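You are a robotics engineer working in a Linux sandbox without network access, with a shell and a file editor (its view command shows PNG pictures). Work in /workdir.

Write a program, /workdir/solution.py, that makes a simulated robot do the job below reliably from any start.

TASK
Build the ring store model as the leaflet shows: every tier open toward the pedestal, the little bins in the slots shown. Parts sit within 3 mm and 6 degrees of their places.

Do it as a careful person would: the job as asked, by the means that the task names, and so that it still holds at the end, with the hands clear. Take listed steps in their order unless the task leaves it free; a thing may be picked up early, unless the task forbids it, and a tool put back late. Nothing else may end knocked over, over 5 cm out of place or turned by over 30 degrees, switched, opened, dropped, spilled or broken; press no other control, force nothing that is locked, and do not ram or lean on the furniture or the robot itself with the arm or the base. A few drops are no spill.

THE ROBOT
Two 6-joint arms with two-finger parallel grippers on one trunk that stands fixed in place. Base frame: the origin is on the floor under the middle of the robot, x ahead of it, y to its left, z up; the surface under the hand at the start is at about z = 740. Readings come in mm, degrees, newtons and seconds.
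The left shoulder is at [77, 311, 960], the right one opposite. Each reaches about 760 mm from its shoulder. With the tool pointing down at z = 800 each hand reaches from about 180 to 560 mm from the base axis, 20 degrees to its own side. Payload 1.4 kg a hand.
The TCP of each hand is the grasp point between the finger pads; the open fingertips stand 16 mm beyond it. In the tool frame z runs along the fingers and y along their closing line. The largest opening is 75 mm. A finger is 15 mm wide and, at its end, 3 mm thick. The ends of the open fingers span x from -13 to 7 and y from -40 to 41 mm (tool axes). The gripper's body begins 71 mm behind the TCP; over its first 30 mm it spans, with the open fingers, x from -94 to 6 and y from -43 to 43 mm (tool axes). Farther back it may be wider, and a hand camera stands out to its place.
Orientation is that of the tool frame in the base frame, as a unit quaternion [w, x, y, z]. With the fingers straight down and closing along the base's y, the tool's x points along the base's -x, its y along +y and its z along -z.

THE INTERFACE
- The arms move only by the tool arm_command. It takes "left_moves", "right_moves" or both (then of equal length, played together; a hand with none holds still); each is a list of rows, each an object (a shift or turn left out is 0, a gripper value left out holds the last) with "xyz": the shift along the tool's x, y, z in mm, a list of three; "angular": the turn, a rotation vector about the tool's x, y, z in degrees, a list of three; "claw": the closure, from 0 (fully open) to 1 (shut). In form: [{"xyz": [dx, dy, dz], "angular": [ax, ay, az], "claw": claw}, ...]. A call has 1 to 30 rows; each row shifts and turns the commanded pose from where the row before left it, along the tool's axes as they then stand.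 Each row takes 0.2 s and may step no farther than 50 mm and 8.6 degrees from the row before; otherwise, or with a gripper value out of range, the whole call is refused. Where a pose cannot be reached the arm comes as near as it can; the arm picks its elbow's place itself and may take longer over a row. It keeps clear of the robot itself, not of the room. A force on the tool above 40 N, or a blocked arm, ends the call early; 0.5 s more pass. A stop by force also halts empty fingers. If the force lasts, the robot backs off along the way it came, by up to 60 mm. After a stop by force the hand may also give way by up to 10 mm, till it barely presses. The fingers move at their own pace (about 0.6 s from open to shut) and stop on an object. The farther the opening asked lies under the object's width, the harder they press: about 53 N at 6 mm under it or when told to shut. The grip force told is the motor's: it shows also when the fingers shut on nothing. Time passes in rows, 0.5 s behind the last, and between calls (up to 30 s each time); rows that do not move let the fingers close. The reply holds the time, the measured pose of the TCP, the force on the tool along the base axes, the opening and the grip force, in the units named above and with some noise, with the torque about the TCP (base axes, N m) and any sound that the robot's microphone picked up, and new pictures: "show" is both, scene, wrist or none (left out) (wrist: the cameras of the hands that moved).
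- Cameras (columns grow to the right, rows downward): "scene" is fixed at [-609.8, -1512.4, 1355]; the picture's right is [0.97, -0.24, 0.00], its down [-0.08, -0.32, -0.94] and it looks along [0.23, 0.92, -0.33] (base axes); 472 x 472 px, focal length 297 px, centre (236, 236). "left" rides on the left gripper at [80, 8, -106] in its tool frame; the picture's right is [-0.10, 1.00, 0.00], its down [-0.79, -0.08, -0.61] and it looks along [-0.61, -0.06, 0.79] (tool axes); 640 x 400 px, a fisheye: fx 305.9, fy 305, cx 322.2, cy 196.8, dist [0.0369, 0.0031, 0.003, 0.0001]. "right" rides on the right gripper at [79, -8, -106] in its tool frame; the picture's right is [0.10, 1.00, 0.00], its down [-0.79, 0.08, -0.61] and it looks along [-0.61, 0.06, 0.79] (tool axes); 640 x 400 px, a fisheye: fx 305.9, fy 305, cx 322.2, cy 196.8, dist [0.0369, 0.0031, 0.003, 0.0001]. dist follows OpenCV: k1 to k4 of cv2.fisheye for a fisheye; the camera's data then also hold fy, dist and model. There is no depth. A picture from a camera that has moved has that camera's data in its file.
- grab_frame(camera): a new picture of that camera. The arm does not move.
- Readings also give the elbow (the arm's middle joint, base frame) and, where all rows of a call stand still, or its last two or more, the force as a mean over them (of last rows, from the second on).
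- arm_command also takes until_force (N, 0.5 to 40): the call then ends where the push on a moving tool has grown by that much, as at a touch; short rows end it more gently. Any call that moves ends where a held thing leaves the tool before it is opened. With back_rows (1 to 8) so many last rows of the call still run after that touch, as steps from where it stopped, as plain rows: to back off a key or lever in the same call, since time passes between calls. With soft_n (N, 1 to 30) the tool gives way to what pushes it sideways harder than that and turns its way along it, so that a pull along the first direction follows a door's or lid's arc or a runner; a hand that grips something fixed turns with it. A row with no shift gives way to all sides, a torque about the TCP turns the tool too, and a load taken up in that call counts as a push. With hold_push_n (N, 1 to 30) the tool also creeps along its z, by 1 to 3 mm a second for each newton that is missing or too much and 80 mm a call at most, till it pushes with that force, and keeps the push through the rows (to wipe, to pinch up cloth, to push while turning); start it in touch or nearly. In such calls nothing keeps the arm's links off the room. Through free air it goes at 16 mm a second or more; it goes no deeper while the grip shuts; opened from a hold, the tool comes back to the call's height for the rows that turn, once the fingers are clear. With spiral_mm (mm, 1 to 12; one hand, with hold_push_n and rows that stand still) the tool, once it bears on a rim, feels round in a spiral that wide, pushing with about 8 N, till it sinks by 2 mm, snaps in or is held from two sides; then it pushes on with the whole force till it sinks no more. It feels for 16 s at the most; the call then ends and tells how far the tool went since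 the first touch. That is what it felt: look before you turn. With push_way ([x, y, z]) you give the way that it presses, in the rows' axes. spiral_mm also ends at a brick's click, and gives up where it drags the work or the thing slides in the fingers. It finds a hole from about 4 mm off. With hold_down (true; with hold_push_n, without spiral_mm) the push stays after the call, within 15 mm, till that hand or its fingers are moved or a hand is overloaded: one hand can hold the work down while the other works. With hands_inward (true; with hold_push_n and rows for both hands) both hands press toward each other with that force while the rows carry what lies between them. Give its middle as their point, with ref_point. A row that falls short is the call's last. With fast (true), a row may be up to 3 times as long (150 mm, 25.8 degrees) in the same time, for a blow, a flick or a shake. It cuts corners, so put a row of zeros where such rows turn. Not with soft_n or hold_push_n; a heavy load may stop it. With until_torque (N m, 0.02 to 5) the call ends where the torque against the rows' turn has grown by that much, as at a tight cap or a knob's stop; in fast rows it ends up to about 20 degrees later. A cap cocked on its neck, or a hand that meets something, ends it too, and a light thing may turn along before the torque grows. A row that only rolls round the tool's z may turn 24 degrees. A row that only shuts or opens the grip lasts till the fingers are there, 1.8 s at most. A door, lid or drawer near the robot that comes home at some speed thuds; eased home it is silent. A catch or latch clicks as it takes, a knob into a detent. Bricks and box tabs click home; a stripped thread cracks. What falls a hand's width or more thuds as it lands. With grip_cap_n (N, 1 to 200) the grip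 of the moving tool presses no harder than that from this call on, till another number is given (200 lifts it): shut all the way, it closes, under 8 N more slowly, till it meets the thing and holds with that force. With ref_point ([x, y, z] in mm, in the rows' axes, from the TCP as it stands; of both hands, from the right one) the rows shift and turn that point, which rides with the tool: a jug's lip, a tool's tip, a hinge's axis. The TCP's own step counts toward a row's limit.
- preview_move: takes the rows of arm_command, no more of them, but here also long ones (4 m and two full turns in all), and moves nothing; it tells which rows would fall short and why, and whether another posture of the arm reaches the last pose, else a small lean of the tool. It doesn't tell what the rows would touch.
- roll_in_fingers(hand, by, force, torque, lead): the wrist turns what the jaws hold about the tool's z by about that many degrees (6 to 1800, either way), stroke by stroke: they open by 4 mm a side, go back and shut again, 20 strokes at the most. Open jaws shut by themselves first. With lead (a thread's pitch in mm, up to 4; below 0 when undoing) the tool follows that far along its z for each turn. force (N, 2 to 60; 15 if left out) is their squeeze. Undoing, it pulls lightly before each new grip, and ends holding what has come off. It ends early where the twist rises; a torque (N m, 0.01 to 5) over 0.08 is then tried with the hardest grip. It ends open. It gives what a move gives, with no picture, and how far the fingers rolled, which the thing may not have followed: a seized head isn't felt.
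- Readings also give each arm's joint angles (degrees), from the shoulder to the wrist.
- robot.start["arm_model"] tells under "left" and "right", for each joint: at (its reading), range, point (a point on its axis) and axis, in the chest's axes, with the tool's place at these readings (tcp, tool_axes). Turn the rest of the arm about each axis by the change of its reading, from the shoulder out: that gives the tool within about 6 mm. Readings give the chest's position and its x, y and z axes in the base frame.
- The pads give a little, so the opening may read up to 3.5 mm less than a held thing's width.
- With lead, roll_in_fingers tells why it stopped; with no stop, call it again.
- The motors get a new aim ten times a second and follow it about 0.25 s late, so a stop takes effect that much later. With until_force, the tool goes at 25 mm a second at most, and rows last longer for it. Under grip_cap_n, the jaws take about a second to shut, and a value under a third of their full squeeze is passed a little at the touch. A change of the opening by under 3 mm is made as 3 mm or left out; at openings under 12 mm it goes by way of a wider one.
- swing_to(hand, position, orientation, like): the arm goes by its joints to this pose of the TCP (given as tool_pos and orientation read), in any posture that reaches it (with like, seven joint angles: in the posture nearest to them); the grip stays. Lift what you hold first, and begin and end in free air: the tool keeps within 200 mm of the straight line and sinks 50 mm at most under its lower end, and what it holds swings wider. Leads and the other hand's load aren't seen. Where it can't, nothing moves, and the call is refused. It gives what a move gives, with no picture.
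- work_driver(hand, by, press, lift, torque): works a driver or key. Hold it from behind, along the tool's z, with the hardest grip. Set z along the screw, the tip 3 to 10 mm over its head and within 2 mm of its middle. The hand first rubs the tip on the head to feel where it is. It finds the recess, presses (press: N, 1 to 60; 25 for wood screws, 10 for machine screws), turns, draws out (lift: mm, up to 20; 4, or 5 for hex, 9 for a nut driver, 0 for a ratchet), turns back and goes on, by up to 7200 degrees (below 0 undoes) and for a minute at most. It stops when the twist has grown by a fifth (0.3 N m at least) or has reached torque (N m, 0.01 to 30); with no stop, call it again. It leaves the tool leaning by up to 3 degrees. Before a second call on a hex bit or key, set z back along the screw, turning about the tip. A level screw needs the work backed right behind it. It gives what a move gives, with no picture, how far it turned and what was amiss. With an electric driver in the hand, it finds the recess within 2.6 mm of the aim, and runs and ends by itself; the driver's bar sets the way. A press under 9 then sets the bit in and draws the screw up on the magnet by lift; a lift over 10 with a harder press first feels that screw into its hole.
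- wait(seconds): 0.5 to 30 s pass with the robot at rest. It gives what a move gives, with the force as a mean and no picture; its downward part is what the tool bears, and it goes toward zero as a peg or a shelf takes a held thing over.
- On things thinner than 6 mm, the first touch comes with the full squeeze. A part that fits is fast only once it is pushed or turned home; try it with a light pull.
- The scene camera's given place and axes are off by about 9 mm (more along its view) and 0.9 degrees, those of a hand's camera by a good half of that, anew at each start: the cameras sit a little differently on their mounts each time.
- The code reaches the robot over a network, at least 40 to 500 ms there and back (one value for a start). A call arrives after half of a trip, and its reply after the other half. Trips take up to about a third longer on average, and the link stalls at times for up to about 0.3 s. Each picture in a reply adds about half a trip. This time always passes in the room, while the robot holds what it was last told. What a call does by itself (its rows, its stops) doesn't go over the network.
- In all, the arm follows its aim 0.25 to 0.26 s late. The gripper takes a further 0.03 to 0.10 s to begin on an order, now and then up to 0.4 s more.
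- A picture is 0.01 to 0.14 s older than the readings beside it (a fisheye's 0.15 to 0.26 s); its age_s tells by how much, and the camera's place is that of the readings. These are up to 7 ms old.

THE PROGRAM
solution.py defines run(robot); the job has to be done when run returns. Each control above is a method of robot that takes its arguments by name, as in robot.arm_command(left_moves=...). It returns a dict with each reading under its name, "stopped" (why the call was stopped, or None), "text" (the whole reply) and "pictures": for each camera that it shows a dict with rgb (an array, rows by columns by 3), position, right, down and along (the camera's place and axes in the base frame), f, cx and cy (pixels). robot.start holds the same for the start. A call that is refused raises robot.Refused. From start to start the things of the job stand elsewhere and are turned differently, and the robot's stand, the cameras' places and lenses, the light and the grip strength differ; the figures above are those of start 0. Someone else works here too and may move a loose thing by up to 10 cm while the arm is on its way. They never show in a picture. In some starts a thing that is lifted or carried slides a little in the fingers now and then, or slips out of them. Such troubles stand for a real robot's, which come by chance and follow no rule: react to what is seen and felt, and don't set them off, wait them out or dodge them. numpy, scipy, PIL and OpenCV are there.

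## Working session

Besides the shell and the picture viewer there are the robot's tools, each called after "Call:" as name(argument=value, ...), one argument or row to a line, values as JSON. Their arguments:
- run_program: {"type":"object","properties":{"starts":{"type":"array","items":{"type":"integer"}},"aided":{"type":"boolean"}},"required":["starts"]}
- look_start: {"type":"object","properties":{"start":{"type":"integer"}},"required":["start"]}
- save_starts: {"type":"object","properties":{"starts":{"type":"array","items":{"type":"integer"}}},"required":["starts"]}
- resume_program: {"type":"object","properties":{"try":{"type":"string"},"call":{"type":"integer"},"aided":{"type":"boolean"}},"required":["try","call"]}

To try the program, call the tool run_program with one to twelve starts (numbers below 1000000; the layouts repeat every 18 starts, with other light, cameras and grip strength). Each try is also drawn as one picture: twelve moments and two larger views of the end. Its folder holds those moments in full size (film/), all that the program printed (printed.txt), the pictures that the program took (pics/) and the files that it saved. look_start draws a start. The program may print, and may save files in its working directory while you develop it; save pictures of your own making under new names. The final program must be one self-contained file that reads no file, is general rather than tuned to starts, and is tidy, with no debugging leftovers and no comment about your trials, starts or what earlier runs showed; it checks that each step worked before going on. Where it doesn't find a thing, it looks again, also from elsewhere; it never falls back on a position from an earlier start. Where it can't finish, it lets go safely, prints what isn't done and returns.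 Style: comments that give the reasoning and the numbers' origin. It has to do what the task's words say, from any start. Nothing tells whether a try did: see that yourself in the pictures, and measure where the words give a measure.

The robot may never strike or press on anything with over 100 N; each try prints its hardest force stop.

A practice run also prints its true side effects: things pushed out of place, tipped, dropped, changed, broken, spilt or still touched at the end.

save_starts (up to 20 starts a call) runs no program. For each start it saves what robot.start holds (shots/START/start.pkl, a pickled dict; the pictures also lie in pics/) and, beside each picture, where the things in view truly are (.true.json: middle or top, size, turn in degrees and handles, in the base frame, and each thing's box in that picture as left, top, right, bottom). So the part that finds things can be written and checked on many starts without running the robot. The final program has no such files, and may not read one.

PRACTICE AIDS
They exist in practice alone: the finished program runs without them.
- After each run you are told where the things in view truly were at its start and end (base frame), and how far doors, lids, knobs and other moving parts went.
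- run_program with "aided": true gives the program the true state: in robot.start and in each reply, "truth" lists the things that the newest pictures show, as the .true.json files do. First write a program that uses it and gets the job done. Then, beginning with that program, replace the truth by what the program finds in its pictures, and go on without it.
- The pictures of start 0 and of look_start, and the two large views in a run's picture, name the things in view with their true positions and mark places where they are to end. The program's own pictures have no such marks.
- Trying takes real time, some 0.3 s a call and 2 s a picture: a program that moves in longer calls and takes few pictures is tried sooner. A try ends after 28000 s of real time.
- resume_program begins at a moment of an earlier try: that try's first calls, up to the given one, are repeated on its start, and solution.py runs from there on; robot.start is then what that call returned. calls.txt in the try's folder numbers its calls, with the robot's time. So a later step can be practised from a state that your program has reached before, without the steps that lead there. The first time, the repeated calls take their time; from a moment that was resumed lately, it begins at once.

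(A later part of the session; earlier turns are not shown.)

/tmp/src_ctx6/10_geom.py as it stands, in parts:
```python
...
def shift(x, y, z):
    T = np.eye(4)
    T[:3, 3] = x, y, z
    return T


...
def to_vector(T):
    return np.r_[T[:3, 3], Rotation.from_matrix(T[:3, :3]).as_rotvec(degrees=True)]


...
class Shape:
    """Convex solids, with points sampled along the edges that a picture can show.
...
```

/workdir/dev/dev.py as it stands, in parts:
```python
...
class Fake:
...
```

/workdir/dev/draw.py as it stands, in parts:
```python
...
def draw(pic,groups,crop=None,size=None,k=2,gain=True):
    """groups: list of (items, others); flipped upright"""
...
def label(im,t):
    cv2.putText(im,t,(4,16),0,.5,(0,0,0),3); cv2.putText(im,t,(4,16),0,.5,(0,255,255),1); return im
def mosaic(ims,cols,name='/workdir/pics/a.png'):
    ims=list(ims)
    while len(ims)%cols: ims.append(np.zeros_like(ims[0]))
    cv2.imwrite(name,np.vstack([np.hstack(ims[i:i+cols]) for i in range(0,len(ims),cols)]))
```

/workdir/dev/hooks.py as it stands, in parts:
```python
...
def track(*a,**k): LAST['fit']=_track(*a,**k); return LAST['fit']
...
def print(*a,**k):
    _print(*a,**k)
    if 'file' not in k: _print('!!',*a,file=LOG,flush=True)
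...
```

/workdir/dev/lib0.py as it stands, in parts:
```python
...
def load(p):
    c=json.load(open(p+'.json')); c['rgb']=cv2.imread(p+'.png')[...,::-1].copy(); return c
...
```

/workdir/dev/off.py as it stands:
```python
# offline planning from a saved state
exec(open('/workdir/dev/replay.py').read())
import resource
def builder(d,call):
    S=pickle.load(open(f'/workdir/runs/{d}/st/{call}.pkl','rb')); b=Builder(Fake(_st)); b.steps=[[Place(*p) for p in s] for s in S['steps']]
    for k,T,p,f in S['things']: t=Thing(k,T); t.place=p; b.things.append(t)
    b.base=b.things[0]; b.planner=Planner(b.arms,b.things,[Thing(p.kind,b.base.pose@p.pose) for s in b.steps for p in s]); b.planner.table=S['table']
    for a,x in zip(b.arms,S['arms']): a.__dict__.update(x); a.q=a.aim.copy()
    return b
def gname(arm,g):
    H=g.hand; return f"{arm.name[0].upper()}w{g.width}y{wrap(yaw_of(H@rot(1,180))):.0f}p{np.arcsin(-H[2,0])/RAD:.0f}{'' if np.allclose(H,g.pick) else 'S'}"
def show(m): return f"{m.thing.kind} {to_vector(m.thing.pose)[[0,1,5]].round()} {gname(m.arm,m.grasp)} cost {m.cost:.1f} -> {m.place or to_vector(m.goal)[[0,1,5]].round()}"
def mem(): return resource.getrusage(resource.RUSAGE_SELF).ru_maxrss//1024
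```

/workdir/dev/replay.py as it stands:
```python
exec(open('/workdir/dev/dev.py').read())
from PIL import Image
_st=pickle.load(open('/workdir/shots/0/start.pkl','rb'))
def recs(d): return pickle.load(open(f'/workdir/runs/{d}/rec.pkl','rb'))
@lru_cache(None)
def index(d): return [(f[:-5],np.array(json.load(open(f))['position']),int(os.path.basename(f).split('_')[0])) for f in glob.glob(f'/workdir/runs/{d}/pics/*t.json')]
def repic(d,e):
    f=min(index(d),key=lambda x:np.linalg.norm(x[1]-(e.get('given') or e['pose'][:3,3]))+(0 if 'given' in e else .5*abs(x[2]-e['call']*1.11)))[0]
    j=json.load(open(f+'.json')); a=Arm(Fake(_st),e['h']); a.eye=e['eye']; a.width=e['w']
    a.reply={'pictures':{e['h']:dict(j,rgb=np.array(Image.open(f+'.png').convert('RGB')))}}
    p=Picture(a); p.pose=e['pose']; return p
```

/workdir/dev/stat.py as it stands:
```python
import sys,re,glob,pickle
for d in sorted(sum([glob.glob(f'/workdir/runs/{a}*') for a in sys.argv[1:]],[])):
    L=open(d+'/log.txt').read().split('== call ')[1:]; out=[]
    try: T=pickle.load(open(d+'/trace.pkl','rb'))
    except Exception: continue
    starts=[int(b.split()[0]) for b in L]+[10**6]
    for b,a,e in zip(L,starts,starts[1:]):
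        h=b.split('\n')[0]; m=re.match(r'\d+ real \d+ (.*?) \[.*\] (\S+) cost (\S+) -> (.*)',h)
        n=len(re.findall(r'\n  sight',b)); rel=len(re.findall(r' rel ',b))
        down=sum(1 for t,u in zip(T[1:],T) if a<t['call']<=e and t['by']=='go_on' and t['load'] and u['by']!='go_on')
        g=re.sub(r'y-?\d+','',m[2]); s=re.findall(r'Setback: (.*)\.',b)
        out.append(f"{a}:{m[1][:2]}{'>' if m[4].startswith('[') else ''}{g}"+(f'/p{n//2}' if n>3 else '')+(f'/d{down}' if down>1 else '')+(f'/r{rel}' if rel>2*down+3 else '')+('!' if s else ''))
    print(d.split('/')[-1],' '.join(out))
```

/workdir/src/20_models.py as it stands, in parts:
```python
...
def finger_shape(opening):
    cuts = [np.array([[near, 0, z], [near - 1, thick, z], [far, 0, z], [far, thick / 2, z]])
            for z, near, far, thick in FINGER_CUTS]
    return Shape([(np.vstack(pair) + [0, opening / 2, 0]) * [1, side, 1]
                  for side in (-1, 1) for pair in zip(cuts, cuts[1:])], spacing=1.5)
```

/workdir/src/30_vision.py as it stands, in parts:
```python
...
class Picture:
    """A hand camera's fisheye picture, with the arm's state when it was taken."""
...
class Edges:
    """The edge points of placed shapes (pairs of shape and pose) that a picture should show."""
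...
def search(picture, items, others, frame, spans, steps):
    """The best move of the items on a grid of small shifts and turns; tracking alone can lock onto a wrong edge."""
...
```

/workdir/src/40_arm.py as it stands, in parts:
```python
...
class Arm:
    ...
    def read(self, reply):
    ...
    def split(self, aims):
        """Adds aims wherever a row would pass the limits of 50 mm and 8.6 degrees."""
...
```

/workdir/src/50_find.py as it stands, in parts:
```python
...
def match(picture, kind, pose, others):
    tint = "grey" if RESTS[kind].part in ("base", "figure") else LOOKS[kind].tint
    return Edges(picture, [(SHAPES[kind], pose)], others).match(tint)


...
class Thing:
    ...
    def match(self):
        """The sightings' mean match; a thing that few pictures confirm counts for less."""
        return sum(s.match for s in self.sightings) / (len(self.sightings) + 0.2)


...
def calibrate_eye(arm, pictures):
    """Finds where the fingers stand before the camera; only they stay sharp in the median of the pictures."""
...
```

```bash
cd /workdir; head -90 runs/039_start48/log.txt | cut -c1-220; python dev/stat.py 039 | cut -c1-520
```

```text
  sight 0.86 moved [-0.9 -1.8  0.8  0.1]
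  sight 0.84 moved [-1.   1.4  1.1 -0.2]
  sight 0.51 moved [-0.8 -3.6 -1.7  0. ]
  sight 0.55 moved [-1.9 -0.3 -0.1  0.1]
    call 30 ['left hand out of reach, approached as far as the arm can: row 17 (row 17: joint 4 at its end (1 is at the shoulder); short by 8.0 mm and 2.0 degrees)']
!! Setback: the left arm fell short: a pose was out of reach.
  sight 0.70 moved [-1.4 -1.  -0.4  0.2]
survey 130 [('base', 0.62), ('leaflet', 0.55), ('bin', 0.83), ('bin', 0.81), ('bin', 0.8), ('bin', 0.78), ('bin', 0.77), ('bin', 0.77), ('bin', 0.75), ('beam', 0.72), ('figure', 0.56), ('tier', 0.49), ('tier', 0.47), ('t
== call 32 real 131 tier [280. 140. -36.] Rw58y90p10 cost 0.0 -> tier 1 of the right tower 
  sight 0.61 moved [ 0.3  1.4  0.2 -0.3]
  sight 0.65 moved [-1.4  1.9  1.9  0.6]
  grip 0 57.3 15.9
  40 rel [ 6.1  3.4 51.7  0.  -0.7 -0.8] site [-2.5  1.3  1.1] 0.58 load 0.59 [-2.1 -3.3 -0.1] f [ 1. -1.  2.]
  43 rel [-2.4  0.9  9.5  0.5  0.4 -0. ] site [-2.9  1.5  1. ] 0.61 load 0.62 [ 0.  -0.   0.1] f [ 1. -0.  2.]
  44 rel [ 0.4 -0.2  0.8  0.3 -0.1 -0.2] site [-2.9  1.7  1. ] 0.63 load 0.59 [-0.1  0.1 -0. ] f [-2. -1.  4.]
  grip 74 74.4 0.1
  sits True [0.6 0.8 0.5] [ 0.5 -0.1  0.5 -0.1] site 0.63
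== call 47 real 150 tier [486. 160. -96.] Lw58y90p30 cost 0.3 -> tier 1 of the left tower 
  sight 0.59 moved [-0.4 -5.3 -0.6 -0.2]
  sight 0.57 moved [-0.8 -0.1  0.6  0.3]
  grip 0 57.3 16.3
!! Setback: the tier does not show in the fingers.
  grip 74 74.1 0.1
  sight 0.59 moved [-7.7  2.6  1.  -1.1]
== call 62 real 172 tier [ 398.  137. -100.] Lw58y90p30 cost 0.3 -> tier 1 of the left tower 
  sight 0.56 moved [-1.9 -4.1  0.6 -0.2]
  sight 0.59 moved [-0.1 -1.6 -0.3  0.1]
  grip 0 57.3 16.4
!! Setback: the tier does not show in the fingers.
  grip 74 74.4 0.0
  sight 0.48 moved [-5.6  0.4 -0.2 -3.4]
== call 77 real 197 tier [ 398.  237. -133.] Lw58y90p30 cost 0.3 -> tier 1 of the left tower 
  sight 0.55 moved [ 0.3 -3.6  1.1 -0.4]
  sight 0.58 moved [ 0.8 -1.3 -0.7 -0.1]
  grip 0 57.3 17.2
!! Setback: the tier does not show in the fingers.
  grip 74 74.1 0.1
  sight 0.61 moved [-7.6  4.1  1.1 -1.9]
== call 92 real 221 tier [372. 460.  11.] Lw58y90p30 cost 0.3 -> tier 1 of the left tower 
  sight 0.54 moved [-0.7 -2.6  0.2 -0. ]
  sight 0.60 moved [-1.6 -1.3  0.4 -0.1]
  grip 0 57.3 16.1
!! Setback: the tier does not show in the fingers.
  grip 74 74.1 0.1
  sight 0.54 moved [-8.4  2.   0.8 -2.1]
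== call 108 real 246 tier [436. 332. -82.] Lw58y90p30 cost 0.3 -> tier 1 of the left tower 
  sight 0.54 moved [-0.2 -4.6  0.9 -0.1]
  sight 0.59 moved [-1.5 -1.8 -0.3  0.3]
  grip 0 57.3 15.7
!! Setback: the tier does not show in the fingers.
  grip 74 74.1 0.1
  sight 0.55 moved [-7.3  3.1  1.4 -2.4]
== call 123 real 272 tier [282. 387. -26.] Lw58y90p25 cost 0.4 -> tier 1 of the left tower 
  sight 0.62 moved [-3.1 -2.8  1.1 -0. ]
  sight 0.62 moved [-0.8 -1.1  0.4  0.5]
  grip 0 57.0 16.7
!! Setback: the tier does not show in the fingers.
  grip 74 74.1 0.0
  sight 0.55 moved [-7.8  2.8  0.9 -2.9]
== call 139 real 296 tier [ 510.  288. -168.] Lw58y-90p-20 cost 0.8 -> tier 1 of the left tower 
  sight 0.54 moved [ 3.1 -0.8 -1.9  0.1]
  sight 0.58 moved [ 0.5  0.   0.3 -0.2]
  grip 0 0.0 8.7
  grip 74 74.4 0.1
!! Setback: the fingers did not get hold of the tier.
   cand tier [ 510.  286.  740. -168.] 0.43 n4 2s
   cand tier on its left [504. 288. 740. -76.] 0.19 n4 1s
   cand tier on its right [501. 284. 740. 102.] 0.21 n4 1s
   cand tier on its back [511. 291. 740.  13.] 0.26 n4 1s
   cand tier upside down [509. 293. 740.  12.] 0.41 n4 1s
 seek tier 151 -> ('tier', array([ 510.,  286.,  740., -168.]), 0.43)
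== call 151 real 321 tier [ 415.  232. -167.] Lw58y-90p-20 cost 0.8 -> tier 1 of the left tower 
  sight 0.53 moved [ 1.4 -1.4 -1.   0.1]
  sight 0.53 moved [1.9 0.1 0.4 0.1]
  grip 0 0.0 44.9
  grip 74 73.5 0.1
!! Setback: the fingers did not get hold of the tier.
   cand tier [ 416.  231.  740. -166.] 0.43 n4 2s
   cand tier [387.  75. 754.   9.] 0.09 n2 0s
   cand tier on its left [404. 228. 740. -73.] 0.21 n4 1s
   cand tier on its left [386.  78. 754.  90.] 0.25 n1 0s
   cand tier on its right [407. 230. 740. 102.] 0.21 n4 1s
   cand tier on its right [375.  77. 754. -90.] 0.18 n1 0s
   cand tier on its front [422. 201. 740.  11.] 0.22 n4 1s
   cand tier on its front [521.  71. 754.  97.] 0.22 n1 0s
   cand tier on its back [418. 233. 740.  12.] 0.21 n4 1s
   cand tier on its back [389.  74. 754. -89.] 0.16 n2 0s
   cand tier upside down [420. 239. 740.  12.] 0.37 n4 1s
   cand tier upside down [ 386.   90.  754. -179.] 0.20 n2 0s
 seek tier 162 -> ('tier', array([ 416.,  231.,  740., -166.]), 0.43)
039_start41 32:tiRw58p10 47:tiRw58p-10 63:tiRw44p20 79:biRw16p10 93:biRw16p10 108:tiLw44p25 123:tiRw44p40 148:tiRw44p25 162:biRw16p10 180:biRw16p10 194:tiLw44p25 207:tiRw44p0 223:tiRw44p20! 245:ti>Lw58p10 259:tiRw58p20 275:biRw16p30 290:biRw16p-5/d2 309:bi>Rw16p-15 321:biRw16p15/d2 339:be>Lw9p10/p3 358:beRw9p20 374:siRw60p20 390:peRw31p10 407:fiRw18p25
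039_start43 35:fi>Rw18p20 50:tiLw58p10 68:tiLw58p20 83:tiLw58p25 104:biRw16p10! 112:biRw16p10/p2/d3/r10 147:biRw16p20/d2 166:tiLw58p10 181:tiLw58p25 200:tiRw58p-10 215:biRw16p10 228:biRw16p20 244:tiLw58p0 264:ti>Lw58p-10/p2 279:tiLw58p25 303:ti>Lw44p-10 316:tiRw58p20 333:biRw16p0 350:biLw16p40/p2 377:bi>Rw16p-15 390:biLw16p40/p2/d2/r8 423:beLw9p25 437:siRw60p20 452:peRw31p10 468:fiRw18p20
039_start44 30:tiLw58p10 47:tiLw58p20 62:tiLw58p25 81:biRw16p10 96:biLw16p15/d2 118:tiLw44p10 131:tiLw44p25 146:tiRw44p30 164:biRw16p15/d2 188:biRw16p30/p2/d3/r10 224:tiLw44p10 242:tiLw44p30 257:ti>Lw58p40 268:tiLw58p30 289:biRw16p15 304:bi>Rw16p0 317:biRw16p40/d2 337:bi>Lw16p-15 350:biLw16p15 368:beLw9p25 385:siRw60p20 398:peRw31p20 413:fiRw18p10
039_start46 29:tiLw58p10 43:tiLw58p30 59:tiLw58p40 74:biRw16p10/d2 94:bi>Rw16p10 105:biLw16p40 120:tiLw58p10 135:tiLw44p25 152:ti>Lw58p10 165:tiRw44p25 182:biRw16p10/d2 201:biRw16p20/d2 218:tiLw58p10 235:tiLw44p30 249:ti>Lw58p0 262:tiLw58p45 283:biRw16p10! 291:biRw16p10/d2 312:biRw16p25 325:bi>Rw56p25 336:biLw16p45/d2 358:beLw9p30/d2 380:siRw5p25 398:peRw31p50/p2 420:fi>Rw48p40 433:fiLw18p-10
039_start47 35:bi>Rw37p40S 48:tiLw58p20 68:tiLw58p20 85:tiRw44p20 101:biRw16p10 116:biRw16p10 132:tiLw58p20 146:tiLw58p25 163:tiRw44p25! 182:ti>Lw44p35 196:tiRw44p20 219:biRw16p10/d2 237:biRw16p-5 253:tiLw44p25 272:tiLw44p-10 295:ti>Lw58p45 309:tiRw58p20 330:biRw16p15/p2 349:bi>Rw16p45/p2 364:biRw16p15 378:si>Rw60p25 389:bi>Rw37p45S/p2 405:biLw16p25/d3 439:be>Lw9p45S/p2 460:beLw9p25 487:siRw5p45 509:peRw31p25 530:fiRw48p45
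039_start48 32:tiRw58p10 47:tiLw58p30! 62:tiLw58p30! 77:tiLw58p30! 92:tiLw58p30! 108:tiLw58p30! 123:tiLw58p25! 139:tiLw58p-20! 151:tiLw58p-20! 162:tiRw58p35! 170:tiLw58p40/p2! 189:tiLw44p20! 196:tiLw58p-10! 208:tiRw44p25! 302:tiRw44p25! 311:tiLw58p40! 326:tiLw58p20! 342:tiLw58p20! 356:tiLw58p20! 363:tiLw58p20! 377:tiLw58p20! 392:tiLw44p35! 405:tiRw58p25! 408:tiLw58p40!
```

```bash
cd /workdir; ls runs/039_start48/m | head -30; python - <<'EOF'
exec(open('/workdir/dev/replay.py').read())
np.set_printoptions(suppress=True,precision=2,linewidth=170,floatmode='fixed')
for d in sorted(glob.glob('/workdir/runs/03[6-9]*')):
    f=sorted(glob.glob(d+'/st/*.pkl'),key=lambda x:int(x.split('/')[-1][:-4]))
    if not f: continue
    S=pickle.load(open(f[0],'rb'))
    print(d[-11:],*[to_vector(inverse(CAMERA_MOUNTS[h])@a['eye']) for h,a in zip(SIDES,S['arms'])])
S=pickle.load(open('/workdir/runs/039_start48/st/32.pkl','rb'))
for a in S['arms']: print(a['errors'])
EOF
```

```text
000.jpg
032.jpg
047.jpg
062.jpg
077.jpg
092.jpg
108.jpg
123.jpg
139.jpg
151.jpg
162.jpg
170.jpg
189.jpg
196.jpg
208.jpg
302.jpg
311.jpg
326.jpg
342.jpg
356.jpg
363.jpg
377.jpg
392.jpg
408.jpg
036_start27 [ 3.02  2.77 15.49 -0.12  0.35 -0.31] [ 2.29 -2.42  6.27 -0.40 -0.17 -0.01]
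036_start28 [-3.41  5.26 -3.97 -0.58  0.30  0.12] [-4.01 -0.16  1.56 -0.34 -0.38  0.34]
036_start29 [ 5.19 -1.37 -3.33 -0.19  0.76  0.64] [-2.76 -4.57 -0.91 -0.20 -0.38  0.08]
036_start30 [-2.97  2.36  2.21 -0.33  0.42  0.45] [ 2.74  3.48  7.58 -0.16 -0.48 -0.29]
036_start31 [-1.48  2.19  3.25 -0.64  0.41 -0.07] [ 2.44  1.28 12.10 -0.75 -0.40 -0.14]
036_start35 [-3.63  0.35  0.39 -0.28 -0.08 -0.43] [ 1.24 -1.44 -2.79 -0.12 -0.39 -0.12]
037_start27 [ 3.15  2.79 15.32 -0.14  0.28 -0.31] [ 2.28 -2.42  6.26 -0.40 -0.16 -0.02]
037_start36 [-1.20 -1.28 -2.48 -0.14  0.18 -0.09] [ 2.88 -2.43 -6.02 -0.21 -0.31 -0.36]
037_start37 [-3.39  0.68 -2.24 -0.47  0.05 -0.43] [-0.48  2.96  4.09 -0.56 -0.27 -0.30]
037_start45 [ 5.72 -2.53  9.78 -0.34  0.37  0.07] [-0.74 -4.57  1.36 -0.14 -0.22  0.06]
038_start37 [-3.32  0.66 -2.18 -0.49  0.03 -0.40] [-0.45  2.99  4.09 -0.55 -0.28 -0.30]
038_start38 [ 1.39 -0.57 10.21 -0.43  0.61  0.03] [ 1.87  1.62 -1.59 -0.34 -0.04  0.33]
038_start39 [ 1.22 -3.35  3.34 -0.41  0.12  0.16] [ 3.09 -5.71 -1.76 -0.22 -0.26 -0.34]
038_start40 [ 1.54  2.77  0.98 -0.21  0.57  0.33] [ 4.69  2.60  2.28 -0.47 -0.11 -0.13]
038_start41 [ 0.41 -0.92  0.91 -0.16  0.40  0.23] [ 1.03 -2.83 -0.16 -0.31  0.00  0.05]
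038_start42 [-5.24 -5.82 12.91 -0.23  0.09  0.08] [-3.18 -1.37  0.95 -0.37 -0.25 -0.08]
039_start41 [ 0.42 -0.92  0.96 -0.15  0.40  0.23] [ 1.11 -2.80 -0.13 -0.30 -0.03  0.06]
039_start43 [-1.68 -3.34 -4.20 -0.32  0.06 -0.18] [ 1.97 -0.62  3.91 -0.55 -0.09  0.23]
039_start44 [ 3.49 -1.86  8.24 -0.45  0.55  0.18] [-5.34 -2.98 12.28 -0.47 -0.38 -0.02]
039_start46 [-2.68  1.87  0.15 -0.57 -0.02 -0.56] [ 4.39 -1.27  6.12 -0.47 -0.19 -0.23]
039_start47 [-3.84  0.93  2.48 -0.55  0.04  0.06] [ 3.37  2.81  1.71 -0.40  0.04 -0.02]
039_start48 [ 8.40 14.92 -2.94 -0.22 -0.10  0.12] [-0.35 -1.76  3.02 -0.32 -0.18  0.19]
[ 1.07  1.07  0.80 -1.84  1.59  1.92 -0.57  0.02  0.01 -0.09 -0.15 -0.36  1.57  6.53 11.70 -0.43  0.35 -0.19 -1.54  0.41 -2.12  0.00 -0.84 -0.08]
[-1.21  0.87 -1.16  3.11 -0.76  1.27 -0.40 -0.13 -0.19 -0.18 -0.07 -0.49 -0.11 -0.63  0.56  0.20 -0.08  0.20  1.55 -0.41 -5.51 -0.13 -0.76 -0.09]
```

View /workdir/runs/039_start48/m/047.jpg

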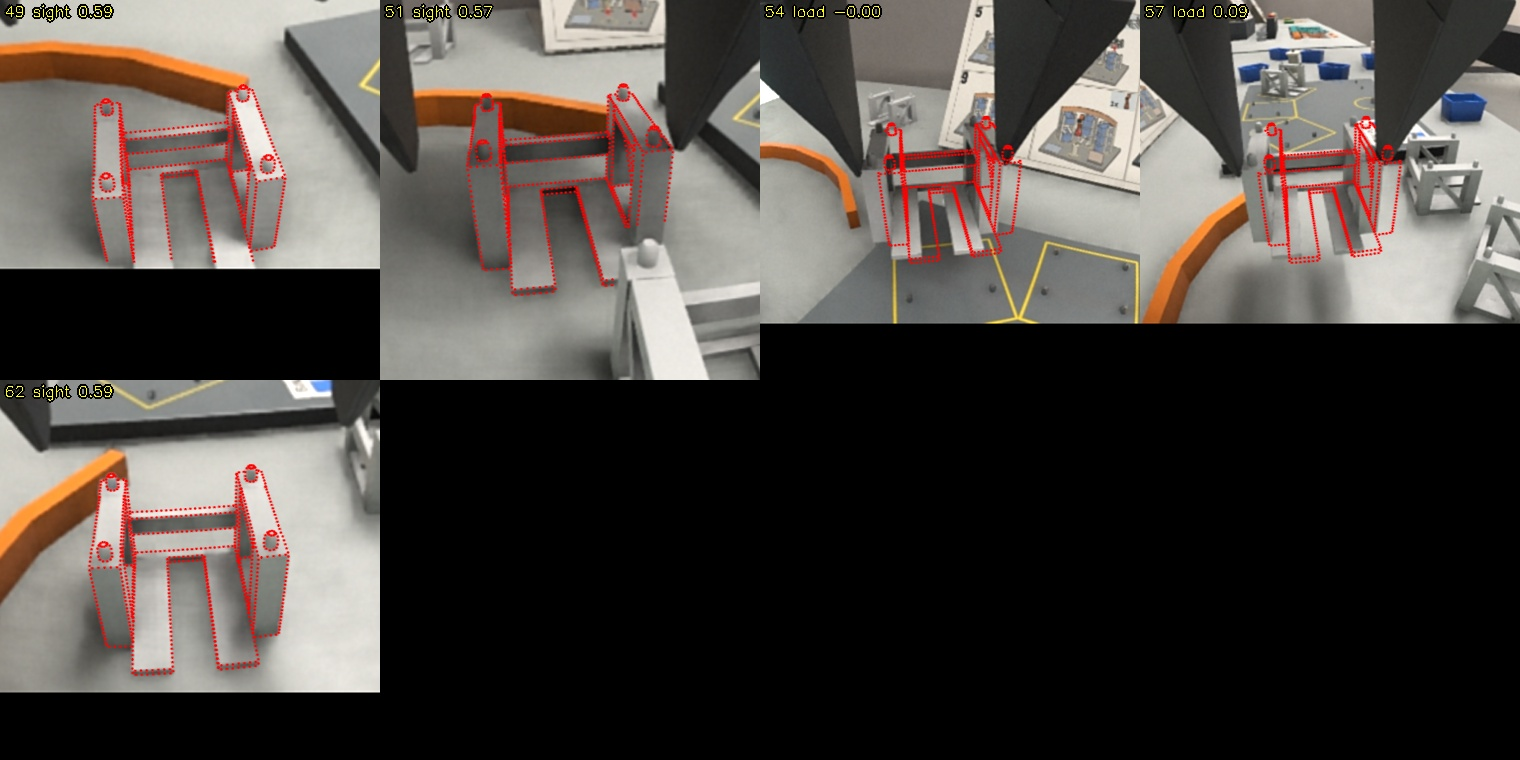

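```bash
cd /workdir; cat dev/resurvey.py dev/teye.py; sed -n 1,40p dev/draw.py; ls runs/039_start48/pics | head -50 | tr '\n' ' '
```

```text
# rebuilds the survey's pictures of a logged run
exec(open('/workdir/dev/off.py').read())
def survey_of(d):
    b=Builder(Fake(_st)); T=pickle.load(open(f'/workdir/runs/{d}/trace.pkl','rb')); arms={a.name:a for a in b.arms}; P=[]
    for h in arms:
        fs=sorted(glob.glob(f'/workdir/runs/{d}/pics/*_{h}.png')); fs=[f for f in fs if not os.path.basename(f).startswith('000')][:10]
        es=[e for e in T if e['h']==h][:10]
        for f,e in zip(fs,es):
            a=arms[h]; a.q,a.aim,a.width=e['q'],e['aims'][-1],e['w']; j=json.load(open(f[:-4]+'.json'))
            a.reply={'pictures':{h:dict(j,rgb=np.array(Image.open(f).convert('RGB')))}}; P.append(Picture(a))
    for a in b.arms: calibrate_eye(a,[p for p in P if p.arm is a])
    S=list(filter(None,map(sight_base,P)))
    b.base=Thing('base',levelled(max(S,key=lambda s:s.count).pose,PLATE_Z),S); b.things.append(b.base); calibrate(b.arms,b.things,P)
    y=b.base.pose[1,3]; b.things+=find(['leaflet'],1,P,b.things,(540,y-120),(900,y+120))
    for k,n in (('bin',7),('beam',1),('figure',1)): b.things+=find([k],n,P,b.things,TABLE_LOW,TABLE_HIGH)
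    return b,P
if __name__=='__main__':
  for d in sys.argv[1:]:
    b,P=survey_of(d); tr=[T for k,T in truth(int(d.split('start')[1])) if k=='tier']
    area=free_spots(grid(TABLE_LOW,TABLE_HIGH,4,TABLE_Z),'tier',b.things)
    C=sorted(candidates('tier',9,P,b.things,area),key=lambda t:-t.match); seen=[]; out=[]
    for t in C:
        if all(gap(t.pose,o.pose)>50 for o in seen):
            seen.append(t); g=min(tr,key=lambda T:gap(T,t.pose)); out.append(f"{t.match:.2f}{'' if gap(g,t.pose)<20 and abs(wrap(yaw_of(g)-yaw_of(t.pose)))<12 else '(F %d %d)'%(gap(g,t.pose),wrap(yaw_of(g)-yaw_of(t.pose)))}")
    print(d,len(tr),' '.join(out[:13]),flush=True)
    for T in tr:
        if all(gap(T,t.pose)>20 for t in seen[:9]):
            print('  missed',T[:2,3],[(round(s.match,2),round(gap(s.pose,T))) for s in sight_all(P,'tier',T,b.items(),12)])
exec(open('/workdir/dev/dev.py').read())
for s,d in SURV.items():
    arms,P=loadsurvey(d); L=pickle.load(open(d+'/survey.pkl','rb'))
    for e in L[:2]:
        a=arms[e['h']]; E1=a.eye; sc=a.eyescore; a.eye=CAMERA_MOUNTS[a.name]; a.reply={'pictures':{e['h']:e['pic']}}; sc2=calibrate_eye(a,[Picture(a)])
        print(s,a.name,to_vector(CAMERA_MOUNTS[a.name]@inverse(E1)),round(sc,2),'start pic diff',to_vector(a.eye@inverse(E1))[:3],round(sc2,2))
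np.set_printoptions(precision=2,suppress=True,linewidth=170)
def draw(pic,groups,crop=None,size=None,k=2,gain=True):
    """groups: list of (items, others); flipped upright"""
    if crop is None: crop=(0,0,640,400)
    if isinstance(crop,str):
        a=np.vstack([pic.project(apply(T,sh.corners)) for sh,T in groups[0][0]]); c=(a.min(0)+a.max(0))/2; h=int((a.max(0)-a.min(0)).max()/2*float(crop)+8); crop=(int(c[0])-h,int(c[1])-h,int(c[0])+h,int(c[1])+h)
    if size: k=size/(crop[2]-crop[0])
    w,h=int(round((crop[2]-crop[0])*k)),int(round((crop[3]-crop[1])*k))
    M=np.array([[-k,0,k*crop[2]],[0,-k,k*crop[3]]],float)
    im=cv2.warpAffine(pic.rgb[...,::-1].copy(),M,(w,h),flags=cv2.INTER_CUBIC)
    im=np.clip(im*(235/max(np.percentile(im,99),1) if gain else 1),0,255).astype(np.uint8)
    for j,(items,others) in enumerate(groups):
        if not items: continue
        for p in Edges(pic,items,others).pixels@M[:,:2].T+M[:,2]: cv2.circle(im,(int(p[0]*16),int(p[1]*16)),10,[(0,0,255),(0,200,0),(255,0,255),(0,255,255)][j%4],-1,cv2.LINE_AA,4)
    return im
def label(im,t):
    cv2.putText(im,t,(4,16),0,.5,(0,0,0),3); cv2.putText(im,t,(4,16),0,.5,(0,255,255),1); return im
def mosaic(ims,cols,name='/workdir/pics/a.png'):
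    ims=list(ims)
    while len(ims)%cols: ims.append(np.zeros_like(ims[0]))
    cv2.imwrite(name,np.vstack([np.hstack(ims[i:i+cols]) for i in range(0,len(ims),cols)]))
000_left.json 000_left.png 000_right.json 000_right.png 000_scene.json 000_scene.png 003_left.json 003_left.png 005_left.json 005_left.png 006_left.json 006_left.png 008_left.json 008_left.png 009_left.json 009_left.png 011_left.json 011_left.png 012_left.json 012_left.png 014_left.json 014_left.png 015_left.json 015_left.png 017_left.json 017_left.png 020_right.json 020_right.png 021_right.json 021_right.png 023_right.json 023_right.png 024_right.json 024_right.png 026_right.json 026_right.png 027_right.json 027_right.png 029_right.json 029_right.png 030_right.json 030_right.png 032_right.json 032_right.png 033_right.json 033_right.png 036_right.json 036_right.png 038_right.json 038_right.png 
```

```bash
cd /workdir; cat > dev/eye2.py <<'EOF'
exec(open('/workdir/dev/replay.py').read())
def eyepics(d,h):
    a=Arm(Fake(_st),h); P=[]
    fs=sorted(glob.glob(f'/workdir/runs/{d}/pics/*_{h}.png')); fs=[f for f in fs if not os.path.basename(f).startswith('000')][:10]
    for f in fs:
        j=json.load(open(f[:-4]+'.json')); a.reply={'pictures':{h:dict(j,rgb=np.array(Image.open(f).convert('RGB')))}}; P.append(Picture(a))
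    return a,P
def show(a,P,text=''):
    p=copy(P[0]); p.rgb=np.median([x.rgb for x in P],0); p.cover=[]; p.rgb=255*(p.rgb/255)**0.6
    body=[(Shape([box(-102, 16, -70, 70, -95, -45)], spacing=50), p.hand)]
    return label(draw(p,[([(finger_shape(75),p.hand)],body)],(120,130,520,400),750),text)
if __name__=='__main__':
    ims=[]
    for d,h in (('039_start48','left'),('039_start48','right'),('037_start27','left'),('038_start42','left')):
        a,P=eyepics(d,h); s=calibrate_eye(a,P); t=f'{d} {h} {s:.2f} {to_vector(inverse(CAMERA_MOUNTS[h])@a.eye).round(1)}'; print(t); ims.append(show(a,P,t))
    mosaic(ims,2)
EOF
python dev/eye2.py
```

```text
039_start48 left 0.56 [ 8.4 14.9 -2.9 -0.2 -0.1  0.1]
039_start48 right 0.77 [-0.3 -1.8  3.  -0.3 -0.2  0.2]
037_start27 left 0.66 [ 3.1  2.8 15.3 -0.1  0.3 -0.3]
038_start42 left 0.80 [-5.2 -5.8 12.9 -0.2  0.1  0.1]
```

View /workdir/pics/a.png

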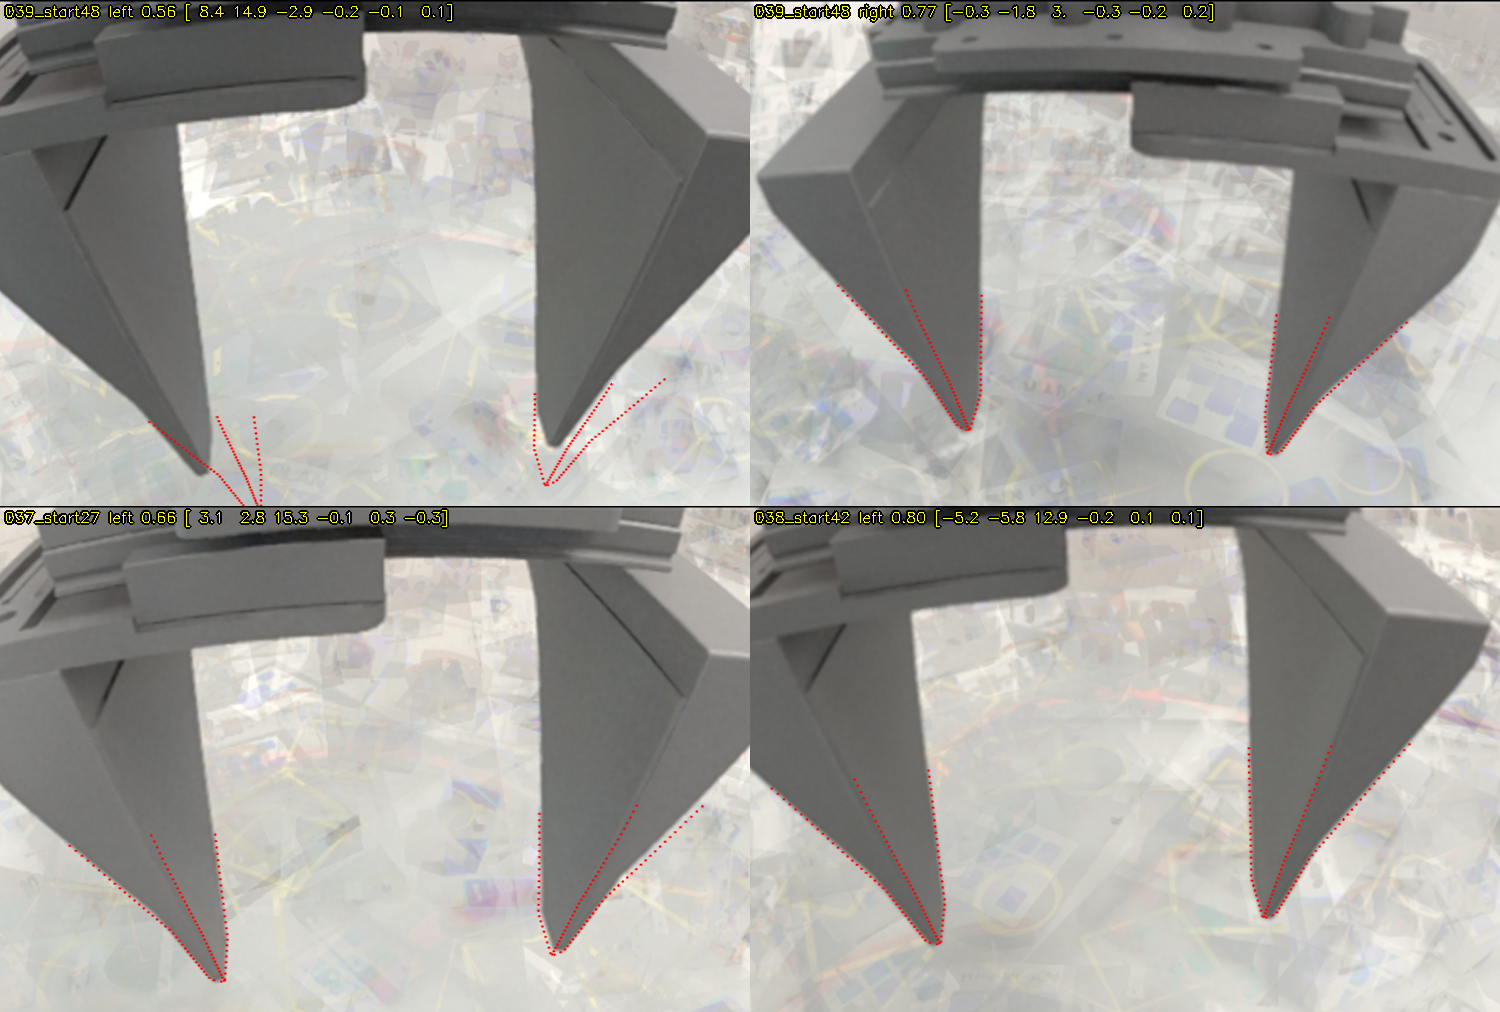

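```bash
cd /workdir; cat > /tmp/t2.py <<'EOF'
__name__='x'
exec(open('/workdir/dev/eye2.py').read())
np.set_printoptions(precision=1,suppress=True,linewidth=170,floatmode='fixed')
def calibrate_eye2(arm, pictures):
    picture = copy(pictures[0])
    picture.rgb, picture.cover, picture.maps = np.median([p.rgb for p in pictures], 0), [], {}
    picture.grain /= 2
    fingers, body = finger_shape(round(OPEN)), Shape([box(-102, 16, -70, 70, -95, -45)], spacing=50)
    fits = []
    for depth in range(-24, 25, 4):
        hand = picture.pose @ shift(0, 0, depth) @ inverse(CAMERA_MOUNTS[arm.name])
        hand = search(picture, [(fingers, hand)], [(body, hand)], picture.pose, (15, 15, 0, 0, 0, 0), (0.75, 0.75, 1, 1, 1, 1))[0] @ hand
        for _ in range(2):
            hand = track(picture, [(fingers, hand)], [(body, hand)], hand, (3, 3, 3, 0.25, 0.25, 0.25), (4, 3, 2)).move @ hand
        fits.append((Edges(picture, [(fingers, hand)], [(body, hand)]).match("grey"), hand))
    best, hand = max(fits, key=lambda fit: fit[0])
    arm.eye = inverse(hand) @ picture.pose
    return best,[f[0] for f in fits],[np.linalg.norm((f[1]-hand)[:3,3]) for f in fits]
seen=set()
for d in sorted(glob.glob('/workdir/runs/03[2-9]*'))[::-1]:
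    d=d.split('/')[-1]; s=d.split('start')[1]
    if s in seen: continue
    seen.add(s)
    for h in SIDES:
        a,P=eyepics(d,h)
        if len(P)<10: continue
        s0=calibrate_eye(a,P); E0=a.eye; t=time.time(); b,m,dist=calibrate_eye2(a,P)
        wrong=max([x for x,g in zip(m,dist) if g>3],default=0)
        print(d[4:],h[0],f'{s0:.2f} {b:.2f} wrong {wrong:.2f} n{sum(g<3 for g in dist)}',to_vector(inverse(CAMERA_MOUNTS[h])@a.eye),'d',to_vector(E0@inverse(a.eye))[:3],f'{time.time()-t:.1f}s')
EOF
python /tmp/t2.py
```

```text
start48 l 0.56 0.88 wrong 0.47 n3 [ 0.1 -0.2 20.2 -1.1  0.6 -0.1] d [  2.9   7.2 -26.6] 0.3s
start48 r 0.77 0.71 wrong 0.42 n3 [ 0.2 -2.1  3.0 -0.5 -0.4  0.3] d [ 0.0 -0.1  0.0] 0.3s
start47 l 0.78 0.78 wrong 0.49 n3 [-3.9  0.3  2.3 -0.9  0.1  0.1] d [ 0.1 -0.0  0.2] 0.3s
start47 r 0.79 0.71 wrong 0.44 n4 [ 3.5  2.6  1.6 -0.5 -0.0 -0.0] d [ 0.0 -0.0  0.1] 0.3s
start46 l 0.80 0.85 wrong 0.51 n4 [-2.8  1.6  0.1 -0.7  0.0 -0.6] d [0.0 0.0 0.1] 0.3s
start46 r 0.72 0.67 wrong 0.41 n3 [ 4.7 -1.9  6.1 -0.8 -0.3 -0.3] d [ 0.0 -0.0  0.1] 0.3s
start44 l 0.78 0.86 wrong 0.53 n3 [ 2.8 -2.6  8.2 -0.8  0.9  0.2] d [0.0 0.1 0.1] 0.3s
start44 r 0.64 0.66 wrong 0.41 n3 [-4.8 -4.0 12.2 -0.9 -0.6 -0.1] d [-0.0 -0.1  0.0] 0.3s
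start43 l 0.77 0.72 wrong 0.43 n3 [-1.8 -3.9 -4.2 -0.6  0.1 -0.2] d [ 0.1  0.0 -0.0] 0.3s
start43 r 0.78 0.69 wrong 0.45 n3 [ 2.1 -1.3  3.9 -0.9 -0.1  0.3] d [ 0.1 -0.0  0.1] 0.3s
start41 l 0.80 0.90 wrong 0.53 n3 [-0.1 -1.1  1.0 -0.2  0.6  0.2] d [0.0 0.0 0.0] 0.3s
start41 r 0.78 0.80 wrong 0.46 n3 [ 1.1 -3.2 -0.1 -0.5 -0.0  0.0] d [0.0 0.0 0.0] 0.3s
start42 l 0.80 0.85 wrong 0.48 n3 [-5.5 -6.0 13.1 -0.3  0.2  0.1] d [ 0.1  0.0 -0.2] 0.3s
start42 r 0.73 0.71 wrong 0.45 n3 [-2.5 -2.0  0.9 -0.7 -0.5 -0.1] d [ 0.0 -0.1  0.1] 0.3s
start40 l 0.80 0.87 wrong 0.53 n3 [ 1.2  2.6  0.8 -0.3  0.7  0.3] d [-0.0  0.0  0.2] 0.3s
start40 r 0.78 0.66 wrong 0.49 n3 [ 4.7  2.1  2.1 -0.7 -0.1 -0.2] d [0.1 0.0 0.2] 0.3s
start39 l 0.78 0.74 wrong 0.45 n4 [ 1.1 -3.4  3.3 -0.4  0.2  0.0] d [-0.0  0.1  0.1] 0.3s
start39 r 0.72 0.66 wrong 0.42 n3 [ 3.6 -5.8 -1.6 -0.2 -0.5 -0.4] d [ 0.1 -0.0 -0.1] 0.3s
start38 l 0.74 0.87 wrong 0.53 n4 [ 1.1 -0.9 10.0 -0.7  0.7 -0.0] d [-0.0  0.0  0.3] 0.3s
start38 r 0.73 0.66 wrong 0.39 n4 [ 2.1  1.3 -1.6 -0.5 -0.1  0.4] d [ 0.0 -0.1  0.1] 0.3s
start37 l 0.78 0.84 wrong 0.52 n4 [-3.0  0.3 -2.1 -0.7 -0.1 -0.4] d [ 0.1 -0.0 -0.1] 0.3s
start37 r 0.71 0.71 wrong 0.47 n4 [-0.4  2.3  4.0 -0.9 -0.3 -0.4] d [0.2 0.1 0.2] 0.3s
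start45 l 0.78 0.86 wrong 0.52 n2 [ 5.1 -3.0  9.8 -0.6  0.7  0.1] d [ 0.0  0.1 -0.0] 0.3s
start45 r 0.80 0.77 wrong 0.48 n3 [-0.2 -4.5  1.4 -0.1 -0.4  0.1] d [ 0.0 -0.1 -0.1] 0.3s
start36 l 0.82 0.90 wrong 0.51 n3 [-1.5 -1.5 -2.4 -0.2  0.3 -0.1] d [ 0.0  0.0 -0.0] 0.3s
start36 r 0.74 0.70 wrong 0.54 n3 [ 3.1 -2.8 -6.0 -0.4 -0.4 -0.5] d [0.0 0.0 0.0] 0.3s
start27 l 0.66 0.73 wrong 0.46 n3 [ 2.6  0.8 16.7 -0.7  0.6  0.3] d [ 0.2 -0.0 -1.6] 0.3s
start27 r 0.75 0.75 wrong 0.45 n4 [ 2.7 -3.2  6.3 -0.8 -0.3  0.0] d [ 0.1 -0.1  0.0] 0.3s
start35 l 0.82 0.89 wrong 0.53 n4 [-3.7  0.1  0.4 -0.4 -0.0 -0.5] d [0.0 0.0 0.0] 0.3s
start35 r 0.81 0.82 wrong 0.51 n4 [ 1.6 -1.6 -2.6 -0.2 -0.5 -0.2] d [ 0.1 -0.0 -0.1] 0.3s
start31 l 0.78 0.89 wrong 0.53 n4 [-1.8  1.7  3.0 -0.9  0.6 -0.1] d [0.1 0.0 0.3] 0.3s
start31 r 0.74 0.70 wrong 0.39 n4 [ 2.4  1.1 11.7 -1.0 -0.4 -0.1] d [0.0 0.0 0.5] 0.3s
start30 l 0.81 0.89 wrong 0.58 n3 [-3.0  2.1  2.0 -0.5  0.4  0.5] d [ 0.0 -0.0  0.2] 0.3s
start30 r 0.71 0.67 wrong 0.42 n3 [ 2.8  3.2  7.4 -0.3 -0.5 -0.3] d [-0.0  0.0  0.2] 0.3s
start29 l 0.79 0.89 wrong 0.56 n3 [ 4.4 -1.6 -3.4 -0.3  1.1  0.7] d [0.0 0.0 0.1] 0.3s
start29 r 0.78 0.86 wrong 0.50 n4 [-1.9 -4.8 -1.0 -0.3 -0.7  0.2] d [ 0.0 -0.1  0.1] 0.3s
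start28 l 0.80 0.86 wrong 0.54 n4 [-3.6  5.0 -4.4 -0.8  0.4  0.1] d [ 0.0 -0.0  0.5] 0.3s
start28 r 0.72 0.73 wrong 0.47 n4 [-3.1 -0.6  1.4 -0.6 -0.7  0.5] d [-0.0 -0.1  0.1] 0.3s
start22 l 0.78 0.90 wrong 0.55 n3 [ 2.7 -1.8  6.6 -1.0  0.4 -0.6] d [0.0 0.1 0.1] 0.3s
start22 r 0.70 0.69 wrong 0.45 n2 [-3.6 -4.1  9.3 -0.8 -0.1 -0.2] d [ 0.1 -0.0  0.0] 0.3s
start20 l 0.80 0.87 wrong 0.52 n4 [ 1.3 -5.3  5.5 -0.1  0.3 -0.2] d [ 0.0  0.1 -0.1] 0.3s
start20 r 0.78 0.72 wrong 0.50 n4 [-2.3  2.1 -1.5 -0.6 -0.1  0.0] d [ 0.0 -0.0  0.1] 0.3s
start19 l 0.66 0.82 wrong 0.50 n3 [ 4.0  0.8  7.0 -0.6  1.0 -0.5] d [-0.0  0.3  0.1] 0.3s
start19 r 0.78 0.75 wrong 0.43 n4 [ 0.8 -4.1  5.2 -1.0 -0.3  0.1] d [ 0.1 -0.1  0.1] 0.3s
start18 l 0.80 0.86 wrong 0.52 n3 [-4.5 -1.4  4.3 -0.8  0.1  0.2] d [ 0.1 -0.0  0.0] 0.3s
start18 r 0.70 0.70 wrong 0.50 n3 [-4.2  4.1  1.0 -1.0 -0.5  0.5] d [ 0.1 -0.0  0.3] 0.3s
start32 l 0.79 0.80 wrong 0.51 n4 [ 1.6  2.3  3.6 -0.9  0.4  0.4] d [ 0.1 -0.0  0.2] 0.3s
start32 r 0.76 0.73 wrong 0.46 n2 [-0.1 -6.1  1.7 -0.6 -0.5  0.2] d [ 0.0 -0.1 -0.0] 0.3s
start25 l 0.82 0.88 wrong 0.51 n3 [-0.1 -5.0  5.7 -0.5  0.5  0.1] d [ 0.0  0.1 -0.0] 0.3s
start25 r 0.62 0.64 wrong 0.38 n4 [ 1.2 -2.3 14.3 -0.8 -0.5  0.2] d [-0.3 -0.2  0.1] 0.3s
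start16 l 0.79 0.88 wrong 0.55 n2 [-0.8 -1.8  8.9 -0.6  0.5 -0.6] d [0.0 0.1 0.1] 0.3s
start16 r 0.79 0.79 wrong 0.47 n4 [ 1.5  0.0 -0.2 -1.0 -0.3  0.1] d [ 0.1 -0.0  0.2] 0.3s
start15 l 0.79 0.86 wrong 0.56 n4 [ 3.7 -1.9 -9.5 -0.5  1.0  0.0] d [0.0 0.1 0.1] 0.3s
start15 r 0.80 0.77 wrong 0.48 n3 [-0.8 -4.6 -5.0 -0.0 -0.3 -0.1] d [ 0.0 -0.0  0.0] 0.3s
start14 l 0.79 0.83 wrong 0.53 n4 [-1.0  1.5 -1.2 -0.9  0.3  0.3] d [ 0.1 -0.0  0.2] 0.3s
start14 r 0.78 0.67 wrong 0.40 n3 [ 4.0  1.7 -4.3 -0.7 -0.6 -0.1] d [ 0.0 -0.0  0.2] 0.3s
```

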